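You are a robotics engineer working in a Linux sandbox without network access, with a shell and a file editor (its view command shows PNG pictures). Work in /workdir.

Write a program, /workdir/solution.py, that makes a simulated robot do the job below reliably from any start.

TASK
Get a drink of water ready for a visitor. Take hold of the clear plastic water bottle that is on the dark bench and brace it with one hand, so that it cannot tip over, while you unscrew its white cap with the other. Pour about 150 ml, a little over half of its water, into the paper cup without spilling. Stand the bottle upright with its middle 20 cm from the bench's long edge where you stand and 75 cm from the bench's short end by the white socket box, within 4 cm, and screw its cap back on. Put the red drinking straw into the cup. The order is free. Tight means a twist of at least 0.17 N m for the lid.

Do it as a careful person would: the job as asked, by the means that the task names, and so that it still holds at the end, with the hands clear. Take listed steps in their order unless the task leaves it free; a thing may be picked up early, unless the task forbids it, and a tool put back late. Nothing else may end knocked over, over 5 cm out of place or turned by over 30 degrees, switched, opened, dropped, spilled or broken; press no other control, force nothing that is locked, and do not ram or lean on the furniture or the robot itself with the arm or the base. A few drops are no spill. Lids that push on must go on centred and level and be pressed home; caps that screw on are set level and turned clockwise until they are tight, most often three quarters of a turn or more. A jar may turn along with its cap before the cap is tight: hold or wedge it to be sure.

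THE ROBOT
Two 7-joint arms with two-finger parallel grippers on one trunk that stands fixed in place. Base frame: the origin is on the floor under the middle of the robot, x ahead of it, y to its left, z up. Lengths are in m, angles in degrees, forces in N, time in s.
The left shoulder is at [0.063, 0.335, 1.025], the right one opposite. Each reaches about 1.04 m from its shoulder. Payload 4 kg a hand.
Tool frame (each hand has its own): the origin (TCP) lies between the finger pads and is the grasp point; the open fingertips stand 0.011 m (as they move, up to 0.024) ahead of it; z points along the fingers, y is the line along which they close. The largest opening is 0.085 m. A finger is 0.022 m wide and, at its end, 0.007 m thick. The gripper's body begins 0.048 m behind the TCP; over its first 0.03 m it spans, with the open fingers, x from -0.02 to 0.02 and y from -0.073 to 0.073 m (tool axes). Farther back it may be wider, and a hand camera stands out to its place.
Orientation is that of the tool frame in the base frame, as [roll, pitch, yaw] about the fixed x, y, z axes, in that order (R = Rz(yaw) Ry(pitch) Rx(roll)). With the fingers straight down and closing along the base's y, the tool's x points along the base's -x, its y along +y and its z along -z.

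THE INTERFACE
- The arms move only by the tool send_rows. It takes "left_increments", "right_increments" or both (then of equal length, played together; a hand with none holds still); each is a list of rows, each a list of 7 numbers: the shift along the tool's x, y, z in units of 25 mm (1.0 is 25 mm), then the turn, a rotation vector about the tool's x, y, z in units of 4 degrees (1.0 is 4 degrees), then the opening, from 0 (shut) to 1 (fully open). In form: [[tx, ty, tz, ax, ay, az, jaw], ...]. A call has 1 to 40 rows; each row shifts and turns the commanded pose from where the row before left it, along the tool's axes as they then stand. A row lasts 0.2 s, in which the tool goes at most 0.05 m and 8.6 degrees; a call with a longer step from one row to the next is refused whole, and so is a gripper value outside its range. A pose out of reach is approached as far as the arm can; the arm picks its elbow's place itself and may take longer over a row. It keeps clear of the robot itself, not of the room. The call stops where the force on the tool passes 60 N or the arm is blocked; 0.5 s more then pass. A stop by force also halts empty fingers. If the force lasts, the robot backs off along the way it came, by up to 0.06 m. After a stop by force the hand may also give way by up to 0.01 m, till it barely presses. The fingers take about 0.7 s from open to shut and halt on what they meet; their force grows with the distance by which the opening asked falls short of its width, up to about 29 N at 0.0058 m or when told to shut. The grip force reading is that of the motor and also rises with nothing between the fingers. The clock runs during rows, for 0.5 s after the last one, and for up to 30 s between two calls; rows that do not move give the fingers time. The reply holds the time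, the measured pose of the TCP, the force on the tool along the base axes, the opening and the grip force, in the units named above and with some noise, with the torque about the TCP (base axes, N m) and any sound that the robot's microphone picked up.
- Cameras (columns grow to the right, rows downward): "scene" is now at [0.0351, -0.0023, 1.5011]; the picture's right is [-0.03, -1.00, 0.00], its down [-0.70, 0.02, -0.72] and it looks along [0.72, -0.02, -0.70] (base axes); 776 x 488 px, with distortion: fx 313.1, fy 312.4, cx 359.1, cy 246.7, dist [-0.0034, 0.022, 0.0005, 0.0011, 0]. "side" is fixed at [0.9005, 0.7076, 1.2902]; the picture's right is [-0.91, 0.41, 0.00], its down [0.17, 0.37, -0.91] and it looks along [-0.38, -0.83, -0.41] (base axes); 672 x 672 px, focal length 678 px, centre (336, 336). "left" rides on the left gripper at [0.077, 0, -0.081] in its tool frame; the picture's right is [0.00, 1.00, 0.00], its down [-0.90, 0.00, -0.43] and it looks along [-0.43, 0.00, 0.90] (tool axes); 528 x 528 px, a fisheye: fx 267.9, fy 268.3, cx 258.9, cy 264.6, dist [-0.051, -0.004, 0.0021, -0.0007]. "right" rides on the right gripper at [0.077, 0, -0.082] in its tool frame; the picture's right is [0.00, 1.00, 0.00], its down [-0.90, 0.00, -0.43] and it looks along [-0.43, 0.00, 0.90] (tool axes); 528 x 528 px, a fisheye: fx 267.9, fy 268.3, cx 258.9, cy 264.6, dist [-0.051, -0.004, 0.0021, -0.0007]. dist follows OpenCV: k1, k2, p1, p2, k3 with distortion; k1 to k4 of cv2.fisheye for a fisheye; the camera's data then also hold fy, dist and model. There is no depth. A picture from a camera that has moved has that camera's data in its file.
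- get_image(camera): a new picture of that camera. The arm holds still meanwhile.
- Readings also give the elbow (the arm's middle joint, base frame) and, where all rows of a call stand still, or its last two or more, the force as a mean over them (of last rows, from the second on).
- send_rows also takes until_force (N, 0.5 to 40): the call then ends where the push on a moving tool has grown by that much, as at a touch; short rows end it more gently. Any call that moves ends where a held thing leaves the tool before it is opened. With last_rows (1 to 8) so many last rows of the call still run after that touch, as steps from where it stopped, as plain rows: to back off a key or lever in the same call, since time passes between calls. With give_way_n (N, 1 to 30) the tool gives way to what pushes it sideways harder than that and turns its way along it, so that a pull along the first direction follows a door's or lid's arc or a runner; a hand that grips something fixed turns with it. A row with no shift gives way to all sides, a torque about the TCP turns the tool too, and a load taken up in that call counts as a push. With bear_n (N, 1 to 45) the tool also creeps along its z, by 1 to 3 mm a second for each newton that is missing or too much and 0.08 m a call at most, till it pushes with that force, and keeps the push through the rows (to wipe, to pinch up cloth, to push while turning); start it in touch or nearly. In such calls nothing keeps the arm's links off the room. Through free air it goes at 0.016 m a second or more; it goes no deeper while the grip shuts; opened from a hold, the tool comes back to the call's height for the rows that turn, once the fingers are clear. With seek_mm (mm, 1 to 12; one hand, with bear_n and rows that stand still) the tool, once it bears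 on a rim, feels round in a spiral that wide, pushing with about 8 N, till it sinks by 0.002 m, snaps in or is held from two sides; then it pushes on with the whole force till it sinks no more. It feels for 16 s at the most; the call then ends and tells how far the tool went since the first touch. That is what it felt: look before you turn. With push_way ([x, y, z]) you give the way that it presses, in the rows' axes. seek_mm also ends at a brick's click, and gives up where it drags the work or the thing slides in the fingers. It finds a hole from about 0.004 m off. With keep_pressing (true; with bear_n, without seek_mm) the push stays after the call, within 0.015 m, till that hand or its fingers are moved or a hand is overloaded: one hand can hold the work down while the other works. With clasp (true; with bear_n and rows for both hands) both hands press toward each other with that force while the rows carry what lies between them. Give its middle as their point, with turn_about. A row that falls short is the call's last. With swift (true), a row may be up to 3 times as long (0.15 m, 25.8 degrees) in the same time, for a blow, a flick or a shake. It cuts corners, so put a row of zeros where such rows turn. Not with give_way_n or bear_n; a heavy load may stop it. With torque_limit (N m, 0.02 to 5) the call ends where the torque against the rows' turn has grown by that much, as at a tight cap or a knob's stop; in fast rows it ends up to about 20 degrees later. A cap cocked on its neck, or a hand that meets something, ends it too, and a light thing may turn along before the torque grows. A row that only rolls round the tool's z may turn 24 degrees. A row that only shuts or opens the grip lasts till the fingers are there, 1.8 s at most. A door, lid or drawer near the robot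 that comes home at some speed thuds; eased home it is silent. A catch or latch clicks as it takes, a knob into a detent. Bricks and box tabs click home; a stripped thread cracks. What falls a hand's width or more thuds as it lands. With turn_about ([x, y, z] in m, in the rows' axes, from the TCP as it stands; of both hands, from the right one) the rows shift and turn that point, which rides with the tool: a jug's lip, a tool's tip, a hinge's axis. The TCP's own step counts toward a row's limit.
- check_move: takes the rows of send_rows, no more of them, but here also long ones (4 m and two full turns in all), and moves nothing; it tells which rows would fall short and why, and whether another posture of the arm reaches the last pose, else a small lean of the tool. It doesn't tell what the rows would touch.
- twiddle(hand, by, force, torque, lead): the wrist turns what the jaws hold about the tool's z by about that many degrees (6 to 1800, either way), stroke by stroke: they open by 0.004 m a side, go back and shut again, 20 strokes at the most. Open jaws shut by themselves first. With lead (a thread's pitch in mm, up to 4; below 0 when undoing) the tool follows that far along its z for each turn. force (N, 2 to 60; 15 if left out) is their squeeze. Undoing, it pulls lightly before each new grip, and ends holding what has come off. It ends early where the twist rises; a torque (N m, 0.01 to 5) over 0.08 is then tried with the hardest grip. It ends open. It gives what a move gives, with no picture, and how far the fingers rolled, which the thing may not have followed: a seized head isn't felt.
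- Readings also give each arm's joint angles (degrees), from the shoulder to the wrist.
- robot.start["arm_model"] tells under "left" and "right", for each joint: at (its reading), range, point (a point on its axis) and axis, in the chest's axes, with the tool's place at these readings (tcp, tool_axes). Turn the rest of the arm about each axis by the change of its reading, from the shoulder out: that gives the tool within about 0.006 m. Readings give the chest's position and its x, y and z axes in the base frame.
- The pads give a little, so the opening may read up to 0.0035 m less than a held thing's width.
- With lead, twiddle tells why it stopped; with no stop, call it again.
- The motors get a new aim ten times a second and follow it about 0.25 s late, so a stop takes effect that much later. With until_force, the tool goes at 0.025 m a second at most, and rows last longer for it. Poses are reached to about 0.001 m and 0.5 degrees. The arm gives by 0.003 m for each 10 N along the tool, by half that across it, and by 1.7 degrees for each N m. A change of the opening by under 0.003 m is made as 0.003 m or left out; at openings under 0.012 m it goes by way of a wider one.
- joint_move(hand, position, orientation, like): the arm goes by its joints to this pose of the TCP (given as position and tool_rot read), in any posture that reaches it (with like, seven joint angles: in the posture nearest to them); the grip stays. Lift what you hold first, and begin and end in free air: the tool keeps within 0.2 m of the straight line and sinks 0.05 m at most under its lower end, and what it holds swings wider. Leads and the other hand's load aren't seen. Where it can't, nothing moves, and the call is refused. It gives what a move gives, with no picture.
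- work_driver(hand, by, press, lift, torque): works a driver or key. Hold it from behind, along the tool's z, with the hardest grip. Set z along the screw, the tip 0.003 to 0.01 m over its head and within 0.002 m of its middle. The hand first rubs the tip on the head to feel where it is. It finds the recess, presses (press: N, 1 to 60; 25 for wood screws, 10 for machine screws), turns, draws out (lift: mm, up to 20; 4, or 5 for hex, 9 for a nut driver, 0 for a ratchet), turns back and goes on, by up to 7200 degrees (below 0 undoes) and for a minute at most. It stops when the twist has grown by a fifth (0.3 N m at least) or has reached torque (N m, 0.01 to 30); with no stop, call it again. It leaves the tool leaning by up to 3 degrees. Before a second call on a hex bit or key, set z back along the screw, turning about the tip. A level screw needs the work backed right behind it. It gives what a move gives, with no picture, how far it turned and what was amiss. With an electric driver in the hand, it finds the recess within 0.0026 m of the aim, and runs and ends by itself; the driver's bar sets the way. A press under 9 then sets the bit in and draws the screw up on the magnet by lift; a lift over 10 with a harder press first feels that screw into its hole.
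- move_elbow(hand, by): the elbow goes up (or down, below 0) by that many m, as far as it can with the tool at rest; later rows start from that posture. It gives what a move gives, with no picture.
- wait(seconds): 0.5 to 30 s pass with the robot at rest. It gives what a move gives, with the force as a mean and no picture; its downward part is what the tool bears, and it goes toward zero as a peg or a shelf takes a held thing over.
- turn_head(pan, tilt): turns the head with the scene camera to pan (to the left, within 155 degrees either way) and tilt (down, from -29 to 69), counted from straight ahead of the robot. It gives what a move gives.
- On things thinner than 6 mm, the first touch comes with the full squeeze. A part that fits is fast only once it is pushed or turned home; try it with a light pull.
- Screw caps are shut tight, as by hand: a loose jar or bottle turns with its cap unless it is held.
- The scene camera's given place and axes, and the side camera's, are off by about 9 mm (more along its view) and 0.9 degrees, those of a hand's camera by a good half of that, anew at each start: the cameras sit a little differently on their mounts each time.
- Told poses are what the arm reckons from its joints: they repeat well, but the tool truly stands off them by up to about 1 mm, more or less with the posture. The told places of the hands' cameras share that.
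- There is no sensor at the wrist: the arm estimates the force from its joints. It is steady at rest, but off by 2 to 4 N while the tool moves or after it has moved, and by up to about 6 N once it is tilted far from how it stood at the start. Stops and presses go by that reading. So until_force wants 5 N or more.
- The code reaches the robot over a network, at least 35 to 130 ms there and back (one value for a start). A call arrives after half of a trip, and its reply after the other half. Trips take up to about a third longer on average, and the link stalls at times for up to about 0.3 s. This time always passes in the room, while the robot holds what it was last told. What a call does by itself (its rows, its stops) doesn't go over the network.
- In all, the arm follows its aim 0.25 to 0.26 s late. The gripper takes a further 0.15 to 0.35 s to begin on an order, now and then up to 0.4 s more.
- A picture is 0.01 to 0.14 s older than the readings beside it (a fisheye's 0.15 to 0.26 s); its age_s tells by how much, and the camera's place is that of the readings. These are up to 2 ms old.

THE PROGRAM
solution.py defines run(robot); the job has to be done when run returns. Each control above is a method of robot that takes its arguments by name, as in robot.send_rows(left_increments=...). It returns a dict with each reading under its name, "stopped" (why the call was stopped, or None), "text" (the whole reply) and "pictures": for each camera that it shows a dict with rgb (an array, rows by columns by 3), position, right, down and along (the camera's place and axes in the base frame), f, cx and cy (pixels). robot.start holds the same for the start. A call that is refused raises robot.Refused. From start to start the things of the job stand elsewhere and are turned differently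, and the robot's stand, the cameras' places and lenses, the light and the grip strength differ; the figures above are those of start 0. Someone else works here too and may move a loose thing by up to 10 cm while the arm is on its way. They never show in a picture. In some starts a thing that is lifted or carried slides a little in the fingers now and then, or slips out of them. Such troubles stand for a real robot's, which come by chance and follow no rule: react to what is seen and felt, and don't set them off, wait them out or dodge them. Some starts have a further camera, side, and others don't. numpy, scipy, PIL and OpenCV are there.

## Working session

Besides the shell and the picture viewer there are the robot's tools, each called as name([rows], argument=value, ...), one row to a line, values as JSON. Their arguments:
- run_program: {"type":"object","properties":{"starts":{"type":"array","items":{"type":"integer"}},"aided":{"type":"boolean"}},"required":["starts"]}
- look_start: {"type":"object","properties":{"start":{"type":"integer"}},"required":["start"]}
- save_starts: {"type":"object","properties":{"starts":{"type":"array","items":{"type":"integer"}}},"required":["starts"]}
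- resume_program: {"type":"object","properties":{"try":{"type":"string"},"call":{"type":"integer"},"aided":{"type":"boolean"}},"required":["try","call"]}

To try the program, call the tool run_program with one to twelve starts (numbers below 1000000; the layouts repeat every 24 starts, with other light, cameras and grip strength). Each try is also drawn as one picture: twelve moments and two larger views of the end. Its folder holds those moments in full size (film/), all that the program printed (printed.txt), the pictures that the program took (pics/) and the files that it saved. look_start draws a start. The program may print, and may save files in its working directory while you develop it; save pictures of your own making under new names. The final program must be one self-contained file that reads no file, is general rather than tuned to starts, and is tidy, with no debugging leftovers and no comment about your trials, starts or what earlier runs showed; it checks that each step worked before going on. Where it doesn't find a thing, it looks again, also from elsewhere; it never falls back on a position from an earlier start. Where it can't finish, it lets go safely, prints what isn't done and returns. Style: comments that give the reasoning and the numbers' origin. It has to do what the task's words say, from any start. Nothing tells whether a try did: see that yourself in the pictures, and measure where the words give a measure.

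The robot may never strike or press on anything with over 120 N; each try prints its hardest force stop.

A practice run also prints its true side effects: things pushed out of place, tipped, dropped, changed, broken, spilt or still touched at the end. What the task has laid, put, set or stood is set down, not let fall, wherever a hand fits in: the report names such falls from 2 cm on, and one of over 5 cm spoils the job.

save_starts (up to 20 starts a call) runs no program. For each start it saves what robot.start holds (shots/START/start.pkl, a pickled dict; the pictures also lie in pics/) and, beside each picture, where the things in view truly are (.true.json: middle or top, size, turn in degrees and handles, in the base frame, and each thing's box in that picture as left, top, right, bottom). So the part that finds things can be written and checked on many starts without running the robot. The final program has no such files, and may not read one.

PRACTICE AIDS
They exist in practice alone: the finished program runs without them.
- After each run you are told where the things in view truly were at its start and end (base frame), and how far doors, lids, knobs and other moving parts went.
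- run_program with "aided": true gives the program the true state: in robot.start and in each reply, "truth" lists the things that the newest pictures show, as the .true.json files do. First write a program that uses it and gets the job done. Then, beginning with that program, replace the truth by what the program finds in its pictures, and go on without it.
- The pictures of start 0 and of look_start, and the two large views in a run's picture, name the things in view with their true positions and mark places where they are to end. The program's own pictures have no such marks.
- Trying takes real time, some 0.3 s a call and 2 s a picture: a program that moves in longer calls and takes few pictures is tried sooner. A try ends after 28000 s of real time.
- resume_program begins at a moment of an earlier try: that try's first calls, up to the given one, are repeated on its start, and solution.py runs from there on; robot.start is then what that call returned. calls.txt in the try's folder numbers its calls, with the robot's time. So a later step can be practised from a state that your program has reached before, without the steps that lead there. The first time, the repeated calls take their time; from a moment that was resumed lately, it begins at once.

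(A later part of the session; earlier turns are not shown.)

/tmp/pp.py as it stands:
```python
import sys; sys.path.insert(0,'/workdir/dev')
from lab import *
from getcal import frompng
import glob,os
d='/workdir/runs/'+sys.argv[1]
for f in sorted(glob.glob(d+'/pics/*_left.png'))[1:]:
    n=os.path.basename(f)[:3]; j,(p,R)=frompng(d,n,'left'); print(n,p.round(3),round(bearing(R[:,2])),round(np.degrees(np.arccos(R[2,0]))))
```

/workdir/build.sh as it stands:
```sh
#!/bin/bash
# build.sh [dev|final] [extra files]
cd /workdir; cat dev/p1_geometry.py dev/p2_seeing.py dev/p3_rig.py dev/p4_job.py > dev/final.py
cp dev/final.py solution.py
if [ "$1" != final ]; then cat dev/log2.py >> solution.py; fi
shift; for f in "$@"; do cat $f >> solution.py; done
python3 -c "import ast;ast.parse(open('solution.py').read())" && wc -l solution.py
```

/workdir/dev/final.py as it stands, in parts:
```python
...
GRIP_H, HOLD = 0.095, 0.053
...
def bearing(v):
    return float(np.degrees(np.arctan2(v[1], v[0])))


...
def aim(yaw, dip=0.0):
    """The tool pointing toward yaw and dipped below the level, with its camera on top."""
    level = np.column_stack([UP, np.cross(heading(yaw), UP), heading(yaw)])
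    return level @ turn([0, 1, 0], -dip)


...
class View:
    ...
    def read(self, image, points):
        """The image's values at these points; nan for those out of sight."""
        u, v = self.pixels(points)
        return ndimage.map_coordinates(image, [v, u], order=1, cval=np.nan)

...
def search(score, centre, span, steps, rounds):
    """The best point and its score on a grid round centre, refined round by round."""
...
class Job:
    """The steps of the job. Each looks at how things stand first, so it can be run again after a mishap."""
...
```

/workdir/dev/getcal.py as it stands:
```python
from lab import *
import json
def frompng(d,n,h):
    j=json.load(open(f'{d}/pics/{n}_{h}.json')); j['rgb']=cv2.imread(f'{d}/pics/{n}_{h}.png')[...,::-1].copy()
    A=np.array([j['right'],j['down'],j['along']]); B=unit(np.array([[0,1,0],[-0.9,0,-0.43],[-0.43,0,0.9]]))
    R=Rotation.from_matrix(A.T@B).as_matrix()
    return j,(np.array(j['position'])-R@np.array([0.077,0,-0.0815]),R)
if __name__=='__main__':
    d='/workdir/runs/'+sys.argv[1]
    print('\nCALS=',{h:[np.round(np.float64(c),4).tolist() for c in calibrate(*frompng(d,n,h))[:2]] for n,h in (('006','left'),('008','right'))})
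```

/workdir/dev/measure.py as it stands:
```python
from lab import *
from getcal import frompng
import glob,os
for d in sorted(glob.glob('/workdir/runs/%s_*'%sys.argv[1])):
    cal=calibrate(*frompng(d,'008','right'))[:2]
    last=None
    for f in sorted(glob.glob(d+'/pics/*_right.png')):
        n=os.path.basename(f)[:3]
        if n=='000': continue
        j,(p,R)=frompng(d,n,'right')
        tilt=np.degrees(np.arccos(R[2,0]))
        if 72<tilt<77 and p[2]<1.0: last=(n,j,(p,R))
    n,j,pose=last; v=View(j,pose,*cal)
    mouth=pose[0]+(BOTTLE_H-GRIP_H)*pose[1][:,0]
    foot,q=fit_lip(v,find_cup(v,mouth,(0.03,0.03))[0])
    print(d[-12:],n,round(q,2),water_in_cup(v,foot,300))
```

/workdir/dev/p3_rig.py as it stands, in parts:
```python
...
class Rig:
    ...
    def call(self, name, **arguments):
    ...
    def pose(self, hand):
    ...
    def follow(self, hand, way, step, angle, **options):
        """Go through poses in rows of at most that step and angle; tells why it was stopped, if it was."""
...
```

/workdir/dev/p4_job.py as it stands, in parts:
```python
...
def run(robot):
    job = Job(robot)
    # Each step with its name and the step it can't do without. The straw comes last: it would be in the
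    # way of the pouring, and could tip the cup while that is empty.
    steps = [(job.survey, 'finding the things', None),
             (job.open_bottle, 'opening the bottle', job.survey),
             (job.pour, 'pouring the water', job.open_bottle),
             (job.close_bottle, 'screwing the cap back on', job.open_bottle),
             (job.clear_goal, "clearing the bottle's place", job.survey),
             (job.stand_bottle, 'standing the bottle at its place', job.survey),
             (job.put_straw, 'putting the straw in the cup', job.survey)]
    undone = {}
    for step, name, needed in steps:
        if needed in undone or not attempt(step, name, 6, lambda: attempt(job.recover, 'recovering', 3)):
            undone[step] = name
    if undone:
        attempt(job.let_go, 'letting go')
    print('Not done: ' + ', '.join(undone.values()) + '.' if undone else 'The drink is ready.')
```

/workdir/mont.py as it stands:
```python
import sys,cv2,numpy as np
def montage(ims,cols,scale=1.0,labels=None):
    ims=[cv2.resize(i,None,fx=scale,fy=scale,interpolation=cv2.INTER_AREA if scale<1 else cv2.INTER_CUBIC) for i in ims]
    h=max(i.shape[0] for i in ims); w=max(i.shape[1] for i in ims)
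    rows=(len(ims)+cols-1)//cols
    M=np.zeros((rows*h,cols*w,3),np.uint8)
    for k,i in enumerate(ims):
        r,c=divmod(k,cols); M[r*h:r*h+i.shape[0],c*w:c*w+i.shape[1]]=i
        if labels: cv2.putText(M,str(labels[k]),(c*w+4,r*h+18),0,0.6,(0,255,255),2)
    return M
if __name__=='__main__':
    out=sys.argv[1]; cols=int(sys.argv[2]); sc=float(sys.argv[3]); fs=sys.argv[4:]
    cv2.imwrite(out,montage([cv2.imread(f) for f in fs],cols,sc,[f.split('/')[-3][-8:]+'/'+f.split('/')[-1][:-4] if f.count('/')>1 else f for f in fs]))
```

View /workdir/runs/095_start130/film.png

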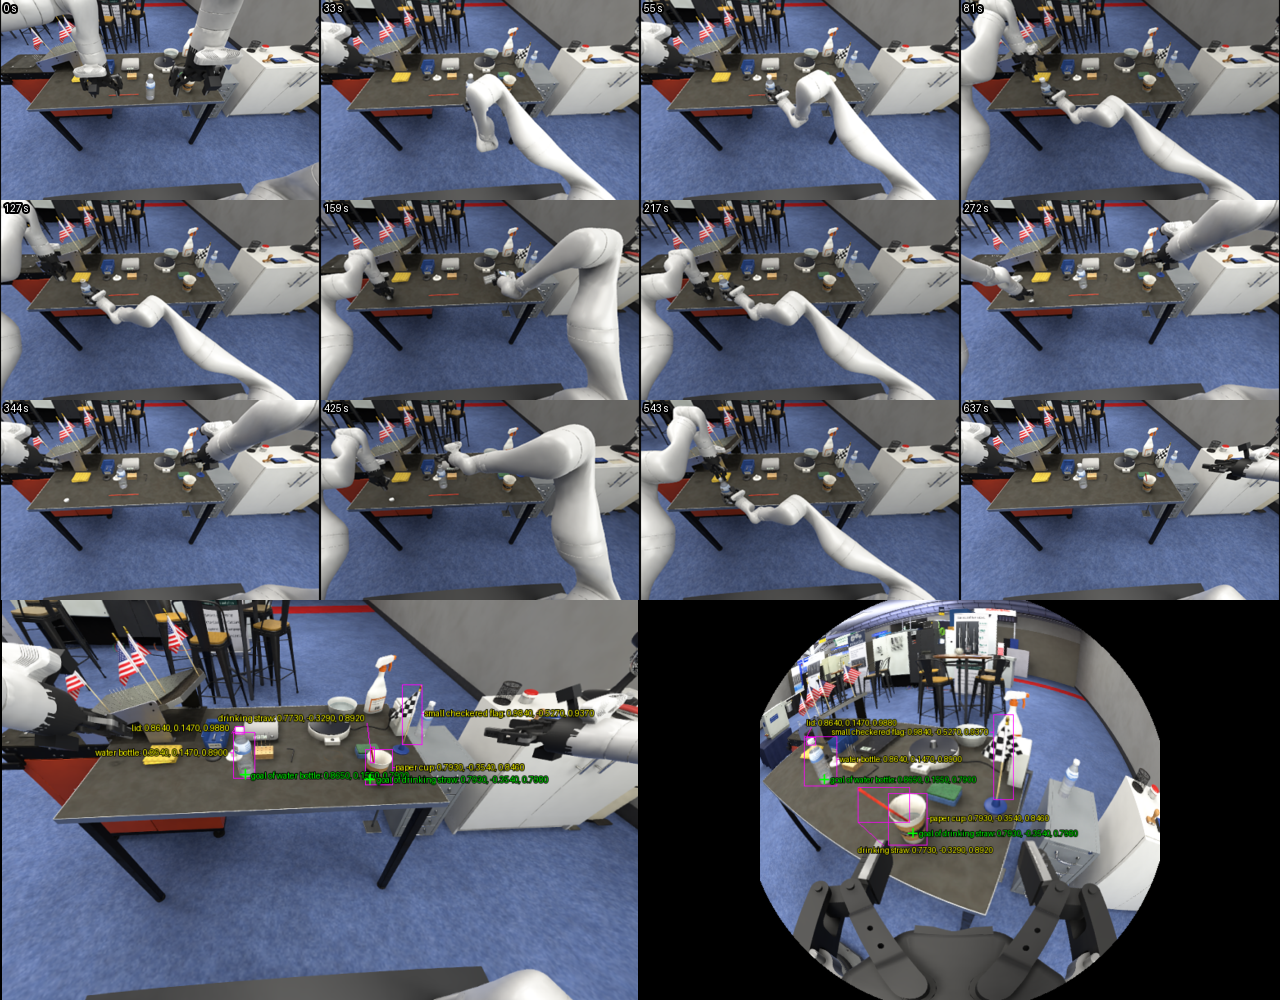

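```bash
cd /workdir; awk '$1>=148 && $1<=335{printf "%s:%s:%s ", $1,$2,substr($4,1,4)}' runs/095_start130/calls.txt; python3 mont.py v/m.png 4 0.6 runs/095_start130/pics/{205,240,261,335}_left.png
```

```text
148:232.6:get_ 149:233.4:send 150:234.8:send 151:235.8:wait 152:235.9:get_ 153:237.3:send 154:239.2:send 155:240.3:wait 156:240.3:get_ 157:242.5:send 158:243.5:wait 159:243.6:get_ 160:246.8:send 161:247.9:send 162:250.1:send 163:252.6:send 164:253.7:wait 165:253.7:get_ 166:256.0:send 167:259.8:join 168:263.5:join 169:264.5:wait 170:264.6:get_ 171:265.7:wait 172:265.7:get_ 173:267.8:send 174:272.4:send 175:273.4:wait 176:273.5:get_ 177:276.3:send 178:277.8:send 179:278.7:send 180:280.6:send 181:281.8:send 182:283.3:send 183:284.1:send 184:285.4:send 185:287.2:move 186:288.6:send 187:290.0:send 188:291.4:send 189:292.7:send 190:294.1:send 191:295.4:send 192:296.8:send 193:298.2:send 194:299.6:send 195:301.1:send 196:303.6:send 197:304.8:send 198:307.7:send 199:313.9:join 200:314.6:join 201:315.7:wait 202:315.7:get_ 203:316.8:wait 204:316.9:get_ 205:318.4:send 206:323.4:send 207:324.5:wait 208:324.5:get_ 209:327.7:send 210:329.2:send 211:330.0:send 212:331.6:send 213:332.7:send 214:334.2:send 215:335.0:send 216:335.8:send 217:336.6:send 218:339.3:send 219:343.6:join 220:344.4:join 221:345.5:wait 222:345.5:get_ 223:346.6:wait 224:346.7:get_ 225:348.8:send 226:353.6:send 227:354.6:wait 228:354.7:get_ 229:357.8:send 230:359.3:send 231:360.1:send 232:361.5:send 233:362.6:send 234:364.1:send 235:369.3:join 236:370.4:wait 237:370.4:get_ 238:372.2:send 239:373.2:wait 240:373.3:get_ 241:375.0:send 242:376.1:wait 243:376.1:get_ 244:378.3:send 245:379.3:wait 246:379.4:get_ 247:380.3:send 248:381.5:send 249:382.6:wait 250:382.6:get_ 251:384.0:send 252:386.0:send 253:387.0:wait 254:387.1:get_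 255:389.1:send 256:390.1:wait 257:390.2:get_ 258:393.9:send 259:395.2:send 260:396.3:wait 261:396.4:get_ 262:397.1:send 263:398.5:send 264:399.6:wait 265:399.6:get_ 266:401.2:send 267:402.2:send 268:403.5:send 269:404.6:wait 270:404.6:get_ 271:405.4:send 272:406.6:send 273:407.7:wait 274:407.7:get_ 275:409.2:send 276:411.2:send 277:412.3:wait 278:412.3:get_ 279:414.3:send 280:415.4:wait 281:415.4:get_ 282:418.8:send 283:420.6:send 284:422.6:send 285:425.1:send 286:426.2:wait 287:426.2:get_ 288:428.5:send 289:432.3:join 290:435.9:join 291:437.0:wait 292:437.1:get_ 293:438.1:wait 294:438.2:get_ 295:440.4:send 296:445.1:send 297:446.2:wait 298:446.2:get_ 299:449.2:send 300:450.8:send 301:451.6:send 302:453.5:send 303:454.7:send 304:455.9:send 305:461.1:join 306:462.1:wait 307:462.2:get_ 308:463.9:send 309:465.0:wait 310:465.0:get_ 311:466.7:send 312:467.8:wait 313:467.9:get_ 314:470.0:send 315:471.0:wait 316:471.1:get_ 317:471.9:send 318:473.3:send 319:474.3:wait 320:474.4:get_ 321:476.3:send 322:478.2:send 323:479.3:wait 324:479.3:get_ 325:481.5:send 326:482.5:wait 327:482.6:get_ 328:485.8:send 329:487.0:send 330:488.0:wait 331:488.1:get_ 332:489.1:send 333:490.3:send 334:491.3:wait 335:491.4:get_ 
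```

View /workdir/v/m.png

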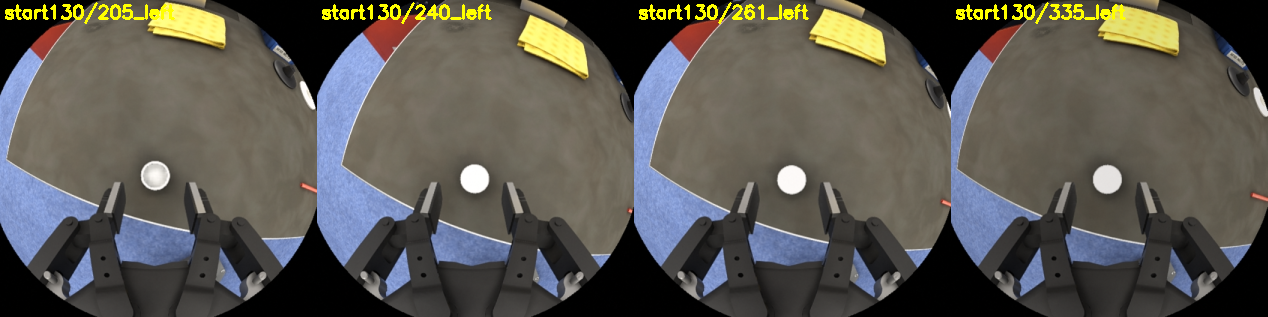

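```bash
cd /workdir; sed -i 's/attempt(step, name, 6, lambda/attempt(step, name, 10, lambda/' dev/p4_job.py; head -c 900 runs/096_start132/printed.txt; echo; python3 - <<'EOF'
import glob,re
import numpy as np
for f in sorted(glob.glob('/workdir/runs/0[3-9]*/log.txt')):
    L=open(f).read().split('\n')
    for k,l in enumerate(L):
        if 'twidd l twist_off' in l or 'twidd l open_bottle' in l:
            a=re.search(r'\[([\d.]+), ([-\d.]+), ([\d.]+)\]',L[k-1]); b=re.search(r'\[([\d.]+), ([-\d.]+), ([\d.]+)\]',l)
            lid=[re.search(r'lid\[([\d.]+), ([-\d.]+), ([\d.]+)\]',x) for x in L[k-8:k]]; lid=[x for x in lid if x]
            if not a or not lid: continue
            a,b,c=[np.array(m.groups(),float) for m in (a,b,lid[-1])]
            print(f.split('/')[3][-8:],((a-c)[:2]*1000).round(1),round((b-a)[2]*1000,1),re.sub(r'[a-z :]{6,}','~',l.split(' w ')[1])[:60],end=' || ')
EOF
```

```text
{'stopped': None, 't': 80.2, 'left_position': [0.7107, 0.3645, 1.0049], 'left_tool_rot': [179.8, -0.3, 0.3], 'left_contact_force': [1.7, -0.8, 0.1], 'left_ft_torque': [0.13, 0.13, 0.05], 'left_grip_width': 0.0503, 'left_grasp_force': 0.0, 'right_position': [0.7088, 0.3616, 0.8855], 'right_tool_rot': [12.3, -90.0, -145.8], 'right_contact_force': [2.0, -0.9, 1.6], 'right_ft_torque': [0.01, 0.15, 0.36], 'right_grip_width': 0.0555, 'right_grasp_force': 9.3, "left joints allow a turn about the tool's z of": [180.0, -180.0], 'head pan, tilt': [-4.6, 29.8], 'arm_model': {'left': {'at': [31.48, 3.86, -1.04, 80.14, 0.17, 96.01, 147.46], 'range': [[-175.0, 175.0], [-126.0, 126.0], [-175.0, 175.0], [2.0, 145.0], [-175.0, 175.0], [-117.0, 117.0], [-175.0, 175.0]], 'point': [[0.06, 0.33, -0.1284], [0.0628, 0.3346, 0.0], [0.0782, 0.3326, 0.2099], [0.0868, 0.3199, 0.4198], [0.2582, 0.2031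, 0.4416], [0.
start200 [-0.4 -2.2] 9.1 0.0316 36.3~-350.0 |~3 |~ || start201 [ 0.2 -0.7] 7.3 0.0312 41.1~-340.0 |~3 |~ || start202 [ 1.  -1.1] 8.5 0.0316 43.3~-350.0 |~3 |~ || start203 [ 0.3 -0.7] 9.0 0.0312 28.0~-350.0 |~3 |~ || start204 [-1.2 -0.5] 7.7 0.0312 29.8~-350.0 |~3 |~ || start205 [-1.   0.1] 8.6 0.0312 38.1~-350.0 |~3 |~ || start206 [ 0.  -0.9] 8.4 0.0312 32.7~-350.0 |~3 |~ || start207 [-0.1  1.7] 8.5 0.0311 38.2~-350.0 |~3 |~ || start208 [-0.7  0.3] 7.3 0.0316 28.0~-350.0 |~3 |~ || start209 [ 0.4 -0.3] 6.8 0.0312 27.8~-340.0 |~3 |~ || start210 [ 0.7 -1.6] 8.2 0.0312 31.5~-350.0 |~3 |~ || start211 [-1.6  0.7] 8.6 0.0312 41.3~-350.0 |~3 |~ || start212 [-0.3 -1.6] 8.4 0.0312 30.0~-350.0 |~3 |~ || start213 [-1.4  0.2] 8.1 0.0313 42.7~-350.0 |~3 |~ || start214 [-0.9  1.5] 9.1 0.0313 44.9~-350.0 |~3 |~ || start215 [1.1 0.5] 7.3 0.0312 25.9~-350.0 |~3 |~ || start216 [0.4 0.9] 8.4 0.0311 34.8~-350.0 |~3 |~ || start217 [-1.2  0.9] 8.0 0.0312 35.7~-350.0 |~3 |~ || start218 [-0.7  1.3] 8.6 0.0308 32.9~-350.0 |~3 |~ || start219 [ 1.6 -0.3] 7.7 0.0316 36.9~-340.0 |~3 |~ || start220 [-0.1 -1.8] 7.9 0.0312 25.1~-350.0 |~3 |~ || start221 [-0.2 -1.5] 7.7 0.0312 39.6~-350.0 |~3 |~ || start222 [-0.2 -0.2] 7.8 0.0312 32.2~-350.0 |~3 |~ || start223 [1.  0.2] 7.7 0.0312 35.0~-350.0 |~3 |~ || start201 [ 0.9 -0.2] 7.6 0.0312 41.9~-340.0 |~3 |~ || start203 [ 0.5 -0.7] 8.9 0.0312 27.5~-350.0 |~3 |~ || start206 [-0.3 -0.9] 8.7 0.0312 33.1~-350.0 |~3 |~ || start209 [ 0.4 -1. ] 8.0 0.0312 27.3~-340.0 |~3 |~ || start212 [ 0.  -2.4] 8.2 0.0312 30.2~-350.0 |~3 |~ || start214 [0.  1.2] 8.3 0.0313 45.0~-350.0 |~3 |~ || start217 [-1.  1.] 8.0 0.0308 36.0~-350.0 |~3 |~ || start220 [ 0.2 -1. ] 8.2 0.0312 24.1~-350.0 |~3 |~ || start200 [-0.7 -1.8] 8.6 0.0312 36.7~-350.0 |~3 |~ || start205 [-1.9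  0.4] 7.8 0.0307 37.4~-350.0 |~3 |~ || start208 [-1.3 -1. ] 8.5 0.0313 27.8~-350.0 |~3 |~ || start211 [-1.2  0.1] 8.2 0.0312 40.4~-350.0 |~3 |~ || start215 [0.8 0.8] 8.0 0.0312 25.9~-340.0 |~3 |~ || start219 [ 0.5 -0.2] 8.0 0.0316 35.8~-350.0 |~3 |~ || start200 [-0.2 -2.3] 8.2 0.0316 36.7~-350.0 |~3 |~ || start202 [ 2.2 -1.1] 8.9 0.0316 43.3~-340.0 |~3 |~ || start204 [-1.  -0.6] 9.0 0.0312 29.8~-350.0 |~3 |~ || start207 [-0.4  1. ] 8.5 0.0311 38.0~-350.0 |~3 |~ || start210 [ 0.6 -0.7] 8.9 0.0312 31.8~-350.0 |~3 |~ || start213 [-0.3  0.5] 9.1 0.0313 42.7~-350.0 |~3 |~ || start216 [0.6 1.5] 7.8 0.0311 35.3~-350.0 |~3 |~ || start218 [-0.5  2. ] 8.7 0.0308 32.8~-350.0 |~3 |~ || start220 [ 0.4 -0.8] 8.2 0.0312 24.8~-350.0 |~3 |~ || start221 [-0.5 -1.5] 9.7 0.0312 39.7~-350.0 |~3 |~ || start222 [ 0.5 -0.8] 9.2 0.0312 32.2~-350.0 |~3 |~ || start223 [0.3 0.2] 6.9 0.0312 34.8~-350.0 |~3 |~ || start115 [0.1 0.6] 7.9 0.0312 43.0~-350.0 |~3 |~ || start139 [-0.3 -1. ] 8.7 0.0312 39.7~-350.0 |~3 |~ || start163 [1.  0.3] 8.2 0.0313 30.1~-350.0 |~3 |~ || start187 [-0.7 -1.3] 8.4 0.0312 33.7~-350.0 |~3 |~ || start131 [-0.9  0.7] 8.4 0.0313 32.6~-350.0 |~3 |~ || 
```

```bash
cd /workdir; cat > solution.py <<'EOF'
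def run(robot):
    s=robot.start
    print(s['left_position'],s['right_position'])
    robot.get_image(camera='left')
EOF
```

```text
(no output)
```

resume_program(try="095_start132", call=49)

```text
start 132: the program ran to its end; ended at 80 s after 1 calls; force stops 0; side effects: water is still touched; picture: runs/100_start132/film.png
truly, at the start (base frame, m): water bottle middle [0.874, 0.003, 0.89], turned -79.0 degrees; paper cup middle [0.733, -0.294, 0.846], turned -96.0 degrees; demo bench top [1.04, 0.09, 0.79], turned -90.0 degrees; drinking straw middle [0.76, 0.137, 0.793], turned 0.0 degrees
truly, at the end (base frame, m): water bottle middle [0.71, 0.363, 0.891], turned -58.0 degrees; paper cup middle [0.733, -0.294, 0.846], turned -96.0 degrees; demo bench top [1.04, 0.09, 0.79], turned -90.0 degrees; drinking straw middle [0.76, 0.137, 0.793], turned 0.0 degrees; lid middle [0.71, 0.363, 0.989], turned -58.0 degrees; flag desk stand middle [0.98, 0.3, 0.806], turned -90.0 degrees; flag desk stand middle [0.975, 0.21, 0.806], turned -90.0 degrees; folded cleaning cloth middle [1.0, 0.52, 0.8], turned -90.0 degrees; locating pin middle [0.998, 0.107, 0.845], turned -90.0 degrees; pin block middle [0.98, 0.08, 0.803], turned -90.0 degrees; locating pin middle [0.998, 0.089, 0.845], turned -90.0 degrees; bolt middle [1.115, 0.315, 0.803], turned 0.0 degrees; locating pin middle [0.998, 0.071, 0.845], turned -90.0 degrees; parts bin middle [1.115, 0.3, 0.822], turned -90.0 degrees; locating pin middle [0.998, 0.053, 0.845], turned -90.0 degrees; washer middle [1.14, 0.278, 0.795], turned 0.0 degrees
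[0.7107, 0.3645, 1.0049] [0.7088, 0.3616, 0.8855]
```

```bash
cd /workdir; ./build.sh final; awk 'length>120' solution.py; cp solution.py dev/final_101.py
```

```text
1375 solution.py
```

run_program(starts=[136,137,138,140,141,142,143,144,145,146,147,235])

```text
start 136: the program ran to its end; ended at 374 s after 216 calls; force stops 0; side effects: none; picture: runs/101_start136/film.png
truly, at the start (base frame, m): water bottle middle [0.901, 0.166, 0.89], turned -179.0 degrees; paper cup middle [0.755, -0.332, 0.846], turned -84.0 degrees; demo bench top [1.04, 0.14, 0.79], turned -90.0 degrees; drinking straw middle [0.76, 0.187, 0.793], turned 0.0 degrees
truly, at the end (base frame, m): water bottle middle [0.856, 0.202, 0.89], turned 179.0 degrees; paper cup middle [0.755, -0.332, 0.846], turned -84.0 degrees; demo bench top [1.04, 0.14, 0.79], turned -90.0 degrees; drinking straw middle [0.729, -0.314, 0.892], turned -116.0 degrees; lid middle [0.856, 0.202, 0.989], turned 88.0 degrees
truly, parts that move: kitchen scale tare button slides from 0 (shut) to 2 (open) mm: -0 at the start, -0 to -0 on the way, -0 at the end; button slides from 0 (shut) to 2 (open) mm: -0 at the start, -0 to -0 on the way, -0 at the end
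While opening the bottle: the right hand did not get where it was sent (out of reach).
While recovering: the right hand did not get where it was sent (out of reach).
The drink is ready.

start 137: the program ran to its end; ended at 370 s after 214 calls; force stops 0; side effects: none; picture: runs/101_start137/film.png
truly, at the start (base frame, m): water bottle middle [0.868, -0.051, 0.89], turned -135.0 degrees; paper cup middle [0.7, -0.416, 0.846], turned -16.0 degrees; demo bench top [1.04, 0.04, 0.79], turned -90.0 degrees; drinking straw middle [0.76, 0.087, 0.793], turned 0.0 degrees
truly, at the end (base frame, m): water bottle middle [0.854, 0.095, 0.89], turned -139.0 degrees; paper cup middle [0.7, -0.416, 0.846], turned -16.0 degrees; demo bench top [1.04, 0.04, 0.79], turned -90.0 degrees; drinking straw middle [0.68, -0.392, 0.892], turned -141.0 degrees
truly, parts that move: button slides from 0 (shut) to 2 (open) mm: -0 at the start, -0 to -0 on the way, -0 at the end; turntable plate turns from 0 (shut) to 360 (open) degrees: 0 at the start, 0 to 0 on the way, 0 at the end; kitchen scale tare button slides from 0 (shut) to 2 (open) mm: -0 at the start, -0 to -0 on the way, -0 at the end
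The drink is ready.

start 138: the program ran to its end; ended at 375 s after 226 calls; force stops 0; side effects: none; picture: runs/101_start138/film.png
truly, at the start (base frame, m): water bottle middle [0.836, -0.102, 0.89], turned 141.0 degrees; paper cup middle [0.652, -0.322, 0.846], turned -152.0 degrees; demo bench top [0.99, 0.14, 0.79], turned -90.0 degrees; drinking straw middle [0.71, 0.187, 0.793], turned 0.0 degrees
truly, at the end (base frame, m): water bottle middle [0.809, 0.202, 0.89], turned 157.0 degrees; paper cup middle [0.652, -0.322, 0.846], turned -152.0 degrees; demo bench top [0.99, 0.14, 0.79], turned -90.0 degrees; drinking straw middle [0.628, -0.302, 0.892], turned -138.0 degrees; lid middle [0.809, 0.202, 0.989], turned 67.0 degrees
truly, parts that move: button slides from 0 (shut) to 2 (open) mm: -0 at the start, -0 to -0 on the way, -0 at the end; turntable plate turns from 0 (shut) to 360 (open) degrees: 0 at the start, 0 to 0 on the way, 0 at the end; kitchen scale tare button slides from 0 (shut) to 2 (open) mm: -0 at the start, -0 to -0 on the way, -0 at the end
The drink is ready.

start 140: the program ran to its end; ended at 370 s after 210 calls; force stops 0; side effects: none; picture: runs/101_start140/film.png
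truly, at the start (base frame, m): water bottle middle [0.955, -0.125, 0.89], turned 151.0 degrees; paper cup middle [0.774, -0.247, 0.846], turned 120.0 degrees; demo bench top [1.04, 0.09, 0.79], turned -90.0 degrees; drinking straw middle [0.76, 0.137, 0.793], turned 0.0 degrees
truly, at the end (base frame, m): water bottle middle [0.857, 0.157, 0.89], turned -166.0 degrees; paper cup middle [0.774, -0.247, 0.846], turned 120.0 degrees; demo bench top [1.04, 0.09, 0.79], turned -90.0 degrees; drinking straw middle [0.753, -0.224, 0.892], turned -150.0 degrees; small checkered flag middle [0.984, -0.527, 0.937], turned 90.0 degrees; lid middle [0.857, 0.157, 0.988], turned 104.0 degrees
truly, parts that move: button slides from 0 (shut) to 2 (open) mm: -0 at the start, -0 to -0 on the way, -0 at the end; turntable plate turns from 0 (shut) to 360 (open) degrees: 0 at the start, 0 to 0 on the way, 0 at the end; kitchen scale tare button slides from 0 (shut) to 2 (open) mm: -0 at the start, -0 to -0 on the way, -0 at the end
The drink is ready.

start 141: the program ran to its end; ended at 597 s after 358 calls; force stops 0; side effects: none; picture: runs/101_start141/film.png
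truly, at the start (base frame, m): water bottle middle [0.839, -0.158, 0.89], turned -88.0 degrees; paper cup middle [0.895, -0.306, 0.846], turned -103.0 degrees; demo bench top [1.04, 0.04, 0.79], turned -90.0 degrees; drinking straw middle [0.76, 0.087, 0.793], turned 0.0 degrees
truly, at the end (base frame, m): water bottle middle [0.858, 0.102, 0.89], turned -77.0 degrees; paper cup middle [0.895, -0.306, 0.846], turned -103.0 degrees; demo bench top [1.04, 0.04, 0.79], turned -90.0 degrees; drinking straw middle [0.871, -0.286, 0.892], turned -133.0 degrees; small checkered flag middle [0.984, -0.577, 0.937], turned 90.0 degrees; flag cloth middle [1.026, -0.559, 0.968], its own corners [[0.985, -0.573, 0.949], [1.059, -0.535, 0.889], [1.066, -0.623, 0.94], [0.988, -0.57, 1.05]], 37% lying open; sponge middle [0.96, -0.42, 0.806]; flag desk stand middle [0.98, -0.58, 0.806], turned -90.0 degrees
truly, parts that move: button slides from 0 (shut) to 2 (open) mm: -0 at the start, -0 to -0 on the way, -0 at the end; kitchen scale tare button slides from 0 (shut) to 2 (open) mm: -0 at the start, -0 to -0 on the way, -0 at the end; turntable plate turns from 0 (shut) to 360 (open) degrees: 0 at the start, 0 to 0 on the way, 0 at the end
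While screwing the cap back on: the left hand did not get where it was sent (stopped in row 6 (left hand): the held thing left the tool; the commanded pose is now the measured one).
While screwing the cap back on: the left hand did not get where it was sent (stopped in row 6 (left hand): the held thing left the tool; the commanded pose is now the measured one).
The drink is ready.

start 142: the program ran to its end; ended at 426 s after 255 calls; force stops 0; side effects: none; picture: runs/101_start142/film.png
truly, at the start (base frame, m): water bottle middle [0.721, -0.06, 0.89], turned -89.0 degrees; paper cup middle [0.861, -0.228, 0.846], turned -76.0 degrees; demo bench top [1.04, 0.09, 0.79], turned -90.0 degrees; drinking straw middle [0.76, 0.137, 0.793], turned 0.0 degrees; lid middle [0.721, -0.06, 0.988], turned -89.0 degrees
truly, at the end (base frame, m): water bottle middle [0.861, 0.159, 0.89], turned -76.0 degrees; paper cup middle [0.861, -0.228, 0.846], turned -76.0 degrees; demo bench top [1.04, 0.09, 0.79], turned -90.0 degrees; drinking straw middle [0.84, -0.205, 0.892], turned -112.0 degrees; small checkered flag middle [0.984, -0.527, 0.937], turned 90.0 degrees; flag cloth middle [1.026, -0.508, 0.968], its own corners [[0.985, -0.523, 0.949], [1.06, -0.485, 0.889], [1.067, -0.573, 0.94], [0.988, -0.52, 1.05]], 37% lying open; sponge middle [0.96, -0.37, 0.806]; lid middle [0.861, 0.159, 0.988], turned -162.0 degrees; flag desk stand middle [0.98, -0.53, 0.806], turned -90.0 degrees
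truly, parts that move: kitchen scale tare button slides from 0 (shut) to 2 (open) mm: -0 at the start, -0 to -0 on the way, -0 at the end; button slides from 0 (shut) to 2 (open) mm: -0 at the start, -0 to -0 on the way, -0 at the end; turntable plate turns from 0 (shut) to 360 (open) degrees: 0 at the start, 0 to 0 on the way, 0 at the end
While opening the bottle: the bottle has slid in the fingers.
While screwing the cap back on: the bottle has slid in the fingers.
The drink is ready.

start 143: the program ran to its end; ended at 396 s after 238 calls; force stops 0; side effects: none; picture: runs/101_start143/film.png
truly, at the start (base frame, m): water bottle middle [0.738, -0.051, 0.89], turned 114.0 degrees; paper cup middle [0.859, -0.204, 0.846], turned 26.0 degrees; demo bench top [1.04, 0.09, 0.79], turned -90.0 degrees; drinking straw middle [0.76, 0.137, 0.793], turned 0.0 degrees; lid middle [0.738, -0.051, 0.988], turned 114.0 degrees
truly, at the end (base frame, m): water bottle middle [0.857, 0.155, 0.89], turned 133.0 degrees; paper cup middle [0.859, -0.204, 0.846], turned 26.0 degrees; demo bench top [1.04, 0.09, 0.79], turned -90.0 degrees; drinking straw middle [0.83, -0.191, 0.892], turned -123.0 degrees; small checkered flag middle [0.984, -0.527, 0.937], turned 90.0 degrees; flag cloth middle [1.026, -0.508, 0.968], its own corners [[0.985, -0.523, 0.949], [1.06, -0.485, 0.889], [1.067, -0.573, 0.94], [0.988, -0.52, 1.05]], 37% lying open; sponge middle [0.96, -0.37, 0.806]; lid middle [0.857, 0.155, 0.989], turned 46.0 degrees; flag desk stand middle [0.98, -0.53, 0.806], turned -90.0 degrees
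truly, parts that move: kitchen scale tare button slides from 0 (shut) to 2 (open) mm: -0 at the start, -0 to -0 on the way, -0 at the end; button slides from 0 (shut) to 2 (open) mm: -0 at the start, -0 to -0 on the way, -0 at the end; turntable plate turns from 0 (shut) to 360 (open) degrees: 0 at the start, 0 to 0 on the way, 0 at the end
While opening the bottle: the bottle has slid in the fingers.
While screwing the cap back on: the bottle has slid in the fingers.
The drink is ready.

start 144: the program ran to its end; ended at 391 s after 216 calls; force stops 0; side effects: none; picture: runs/101_start144/film.png
truly, at the start (base frame, m): water bottle middle [0.845, -0.024, 0.89], turned -137.0 degrees; paper cup middle [0.771, -0.191, 0.846], turned -167.0 degrees; demo bench top [1.04, 0.09, 0.79], turned -90.0 degrees; drinking straw middle [0.76, 0.137, 0.793], turned 0.0 degrees
truly, at the end (base frame, m): water bottle middle [0.859, 0.153, 0.89], turned -106.0 degrees; paper cup middle [0.771, -0.191, 0.846], turned -167.0 degrees; demo bench top [1.04, 0.09, 0.79], turned -90.0 degrees; drinking straw middle [0.785, -0.22, 0.892], turned -115.0 degrees; lid middle [0.859, 0.153, 0.988], turned 151.0 degrees; small checkered flag middle [0.984, -0.527, 0.937], turned 90.0 degrees
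truly, parts that move: button slides from 0 (shut) to 2 (open) mm: -0 at the start, -0 to -0 on the way, -0 at the end; kitchen scale tare button slides from 0 (shut) to 2 (open) mm: -0 at the start, -0 to -0 on the way, -0 at the end; turntable plate turns from 0 (shut) to 360 (open) degrees: 0 at the start, 0 to 0 on the way, 0 at the end
The drink is ready.

start 145: the program ran to its end; ended at 366 s after 211 calls; force stops 0; side effects: none; picture: runs/101_start145/film.png
truly, at the start (base frame, m): water bottle middle [0.827, -0.113, 0.89], turned 122.0 degrees; paper cup middle [0.784, -0.327, 0.846], turned 17.0 degrees; demo bench top [1.04, 0.04, 0.79], turned -90.0 degrees; drinking straw middle [0.76, 0.087, 0.793], turned 0.0 degrees
truly, at the end (base frame, m): water bottle middle [0.859, 0.101, 0.89], turned 133.0 degrees; paper cup middle [0.784, -0.327, 0.846], turned 17.0 degrees; demo bench top [1.04, 0.04, 0.79], turned -90.0 degrees; drinking straw middle [0.758, -0.309, 0.892], turned -116.0 degrees; small checkered flag middle [0.984, -0.577, 0.937], turned 90.0 degrees
truly, parts that move: button slides from 0 (shut) to 2 (open) mm: -0 at the start, -0 to -0 on the way, -0 at the end; turntable plate turns from 0 (shut) to 360 (open) degrees: 0 at the start, 0 to 0 on the way, 0 at the end; kitchen scale tare button slides from 0 (shut) to 2 (open) mm: -0 at the start, -0 to -0 on the way, -0 at the end
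The drink is ready.

start 146: the program ran to its end; ended at 640 s after 340 calls; force stops 0; side effects: none; picture: runs/101_start146/film.png
truly, at the start (base frame, m): water bottle middle [0.816, -0.132, 0.89], turned 70.0 degrees; paper cup middle [0.798, -0.246, 0.846], turned 115.0 degrees; demo bench top [0.99, 0.09, 0.79], turned -90.0 degrees; drinking straw middle [0.71, 0.137, 0.793], turned 0.0 degrees; lid middle [0.816, -0.132, 0.988], turned 70.0 degrees
truly, at the end (base frame, m): water bottle middle [0.808, 0.158, 0.89], turned 135.0 degrees; paper cup middle [0.798, -0.246, 0.846], turned 115.0 degrees; demo bench top [0.99, 0.09, 0.79], turned -90.0 degrees; drinking straw middle [0.779, -0.221, 0.892], turned -146.0 degrees; small checkered flag middle [0.934, -0.527, 0.937], turned 90.0 degrees; flag cloth middle [0.976, -0.508, 0.968], its own corners [[0.935, -0.523, 0.949], [1.01, -0.485, 0.889], [1.017, -0.573, 0.94], [0.938, -0.52, 1.05]], 37% lying open; lid middle [0.808, 0.158, 0.989], turned 26.0 degrees; sponge middle [0.91, -0.37, 0.806]
truly, parts that move: kitchen scale tare button slides from 0 (shut) to 2 (open) mm: -0 at the start, -0 to -0 on the way, -0 at the end; turntable plate turns from 0 (shut) to 360 (open) degrees: 0 at the start, 0 to 0 on the way, 0 at the end; button slides from 0 (shut) to 2 (open) mm: -0 at the start, -0 to -0 on the way, -0 at the end
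While screwing the cap back on: the cap does not sit right in the fingers.
The drink is ready.

start 147: the program ran to its end; ended at 382 s after 209 calls; force stops 0; side effects: none; picture: runs/101_start147/film.png
truly, at the start (base frame, m): water bottle middle [0.876, -0.09, 0.89], turned 39.0 degrees; paper cup middle [0.727, -0.3, 0.846], turned -119.0 degrees; demo bench top [1.04, 0.14, 0.79], turned -90.0 degrees; drinking straw middle [0.76, 0.187, 0.793], turned 0.0 degrees
truly, at the end (base frame, m): water bottle middle [0.86, 0.195, 0.89], turned 48.0 degrees; paper cup middle [0.727, -0.3, 0.846], turned -119.0 degrees; demo bench top [1.04, 0.14, 0.79], turned -90.0 degrees; drinking straw middle [0.716, -0.329, 0.892], turned -125.0 degrees; lid middle [0.86, 0.195, 0.988], turned -42.0 degrees
truly, parts that move: button slides from 0 (shut) to 2 (open) mm: -0 at the start, -0 to -0 on the way, -0 at the end; turntable plate turns from 0 (shut) to 360 (open) degrees: 0 at the start, 0 to 0 on the way, 0 at the end; kitchen scale tare button slides from 0 (shut) to 2 (open) mm: -0 at the start, -0 to -0 on the way, -0 at the end
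The drink is ready.

start 235: the program ran to its end; ended at 371 s after 212 calls; force stops 0; side effects: none; picture: runs/101_start235/film.png
truly, at the start (base frame, m): water bottle middle [0.908, -0.166, 0.89], turned -97.0 degrees; paper cup middle [0.641, -0.305, 0.846], turned 176.0 degrees; demo bench top [0.99, 0.09, 0.79], turned -90.0 degrees; drinking straw middle [0.71, 0.137, 0.793], turned 0.0 degrees
truly, at the end (base frame, m): water bottle middle [0.809, 0.154, 0.89], turned -74.0 degrees; paper cup middle [0.641, -0.305, 0.846], turned 176.0 degrees; demo bench top [0.99, 0.09, 0.79], turned -90.0 degrees; drinking straw middle [0.622, -0.279, 0.892], turned -138.0 degrees; lid middle [0.809, 0.154, 0.988], turned -162.0 degrees
truly, parts that move: button slides from 0 (shut) to 2 (open) mm: -0 at the start, -0 to -0 on the way, -0 at the end; turntable plate turns from 0 (shut) to 360 (open) degrees: 0 at the start, 0 to 0 on the way, 0 at the end; kitchen scale tare button slides from 0 (shut) to 2 (open) mm: -0 at the start, -0 to -0 on the way, -0 at the end
The drink is ready.
```

```bash
cd /workdir/dev; python3 measure.py 101; cd ..; python3 - <<'EOF'
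import cv2,glob,numpy as np
from mont import montage
ims=[];lab=[]
for d in sorted(glob.glob('runs/101_*')):
    f=cv2.imread(d+'/film.png'); ims.append(f[600:1000,0:640]); lab.append(d[-8:])
cv2.imwrite('v/m.png',montage(ims,3,0.8,lab))
EOF
awk '$1<=45{printf "%s:%s:%s ", $1,$2,substr($4,1,4)}' runs/101_start136/calls.txt; sed -i 's/_left.png/_right.png/; s/n,.left.)/n,"right")/' /tmp/pp.py; cd dev; python3 /tmp/pp.py 101_start136 | head -14
```

```text
101_start136 141 0.72 148.26943346438458
101_start137 131 0.83 146.3035588035506
101_start138 132 0.8 152.2190431298457
101_start140 135 0.69 148.26943346438458
101_start141 135 0.66 158.18824336787387
101_start142 144 0.63 150.24125857580842
101_start143 140 0.74 150.24125857580842
101_start144 129 0.79 152.2190431298457
101_start145 134 0.76 156.19252653385482
101_start146 130 0.63 156.19252653385482
101_start147 131 0.79 148.26943346438458
101_start235 134 0.84 150.24125857580842
1:6.9:join 2:15.4:join 3:16.5:wait 4:16.6:get_ 5:18.0:wait 6:18.1:get_ 7:25.5:join 8:26.6:wait 9:26.7:get_ 10:28.4:send 11:29.5:wait 12:29.6:get_ 13:31.5:send 14:32.6:wait 15:32.7:get_ 16:34.9:send 17:36.0:wait 18:36.1:get_ 19:36.9:send 20:38.3:send 21:39.4:wait 22:39.5:get_ 23:40.9:send 24:42.0:send 25:43.0:send 26:44.2:send 27:47.8:send 28:49.2:send 29:50.3:wait 30:50.4:get_ 31:51.2:send 32:52.4:send 33:53.5:wait 34:53.5:get_ 35:55.1:send 36:57.1:send 37:58.2:wait 38:58.3:get_ 39:60.4:send 40:61.5:wait 41:61.6:get_ 42:64.8:send 43:67.0:send 44:68.1:wait 45:68.2:get_ 008 [ 0.52 -0.22  1.2 ] 10 45
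012 [0.78  0.096 1.106] 30 2
015 [0.798 0.106 0.995] 31 2
019 [0.814 0.117 0.885] 31 0
022 [0.902 0.165 0.886] 30 0
027 [0.902 0.166 0.886] 30 0
037 [0.856 0.166 0.886] 32 0
042 [0.858 0.165 0.885] 32 0
046 [0.782 0.263 0.921] 40 0
050 [0.705 0.36  0.92 ] 47 0
055 [0.706 0.36  0.885] 47 0
059 [0.706 0.361 0.882] 47 0
076 [0.705 0.361 0.882] 47 0
086 [0.709 0.247 0.92 ] 31 0
```

View /workdir/v/m.png

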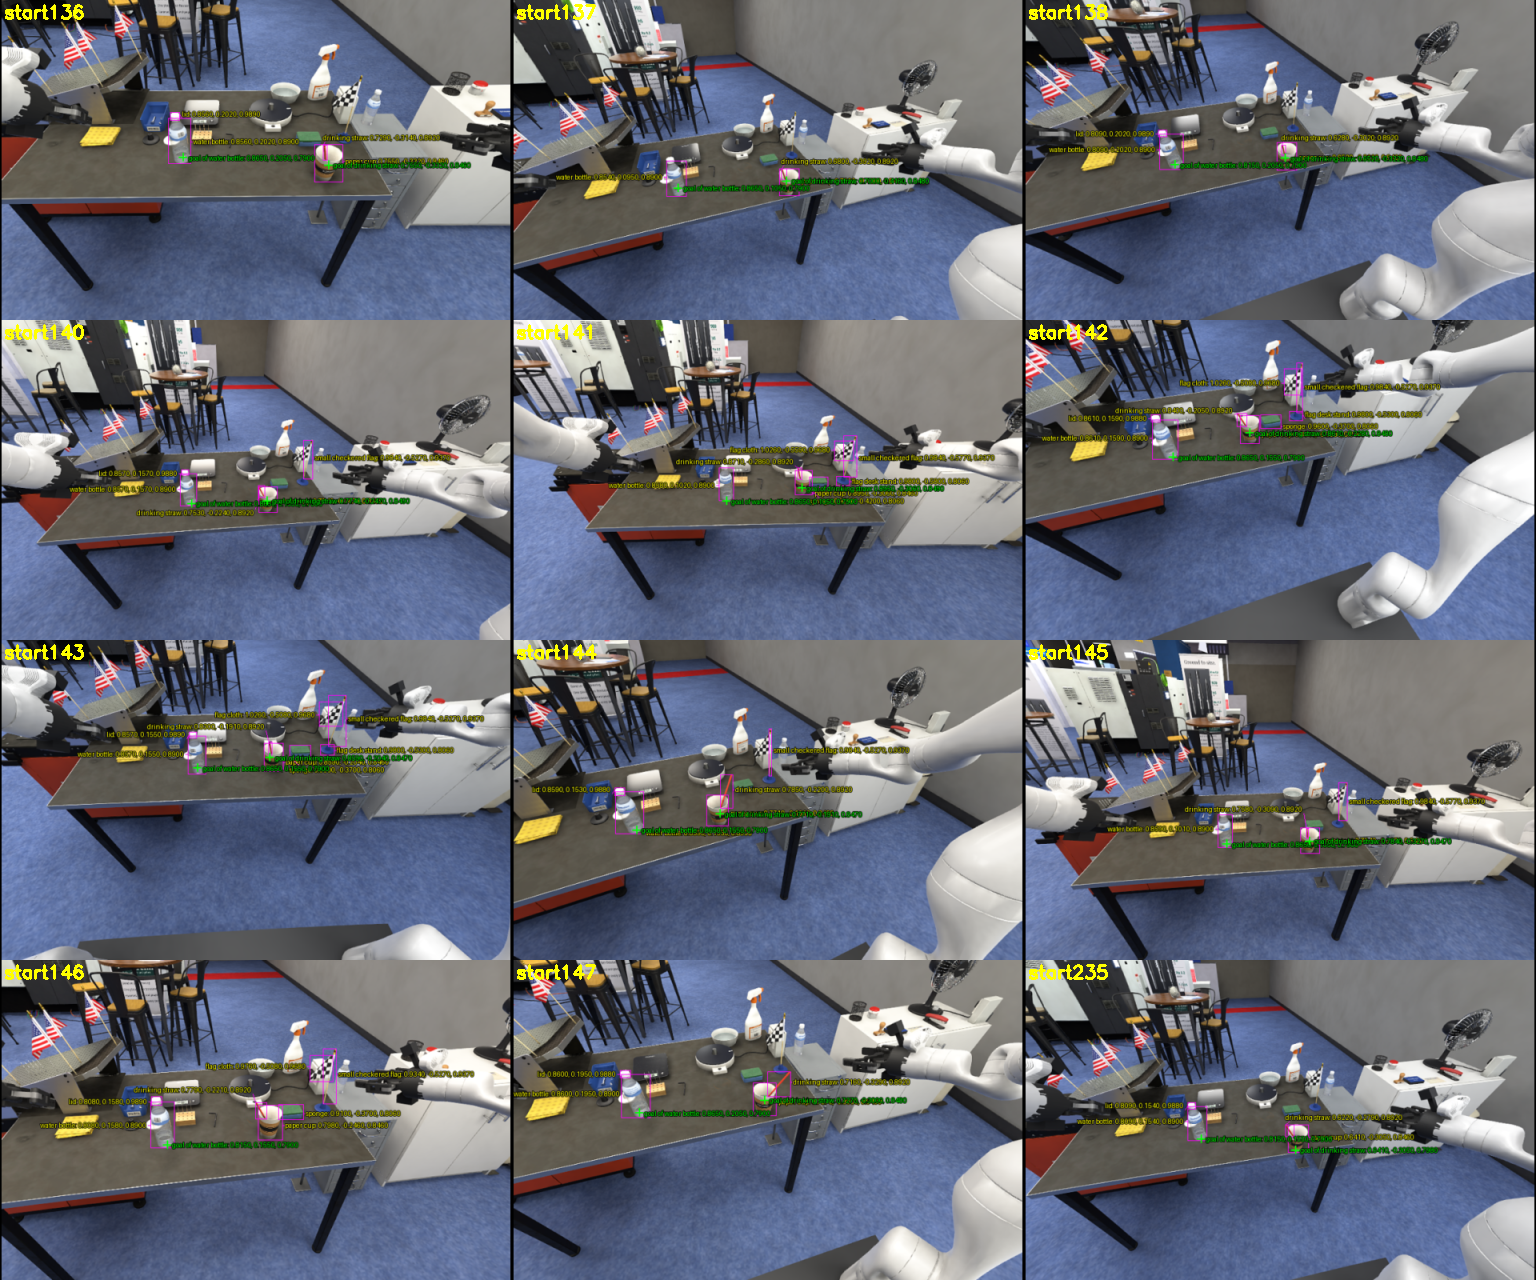

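```bash
cd /workdir; cat > dev/x_pose.py <<'EOF'

def _run(robot):
    job=Job(robot); rig=job.rig; rig.opening['right']=HOLD
    def show(): p,R=rig.pose('right'); print(p,rig.now['right_tool_rot'],bearing(R[:,2]),R[2],rig.now['right_joint angles'],rig.now['stopped'])
    show()
    p,R=rig.pose('right'); y=bearing(R[:,2])
    rig.follow('right',[(p-0.02*R[:,2],aim(y))],0.02,5); show(); print(rig.now['text'])
    rig.call('wait',seconds=0.5); show()
EOF
./build.sh dev dev/x_pose.py; cat > dev/capshots.py <<'EOF'
from lab import *
from getcal import frompng
import glob,os
sys.path.insert(0,'/workdir')
from mont import montage
ims=[];lab=[]
for d in sorted(glob.glob('/workdir/runs/%s_*'%sys.argv[1])):
    last=None
    for f in sorted(glob.glob(d+'/pics/*_right.png'))[1:]:
        n=os.path.basename(f)[:3]; j,(p,R)=frompng(d,n,'right')
        if R[2,0]>0.99 and 0.91<p[2]<0.94: last=f
    ims.append(cv2.imread(last)[0:200,150:380]); lab.append(d[-8:])
cv2.imwrite('/workdir/v/m.png',montage(ims,6,1.0,lab))
EOF
cd dev; python3 capshots.py 101
```

```text
1431 solution.py
```

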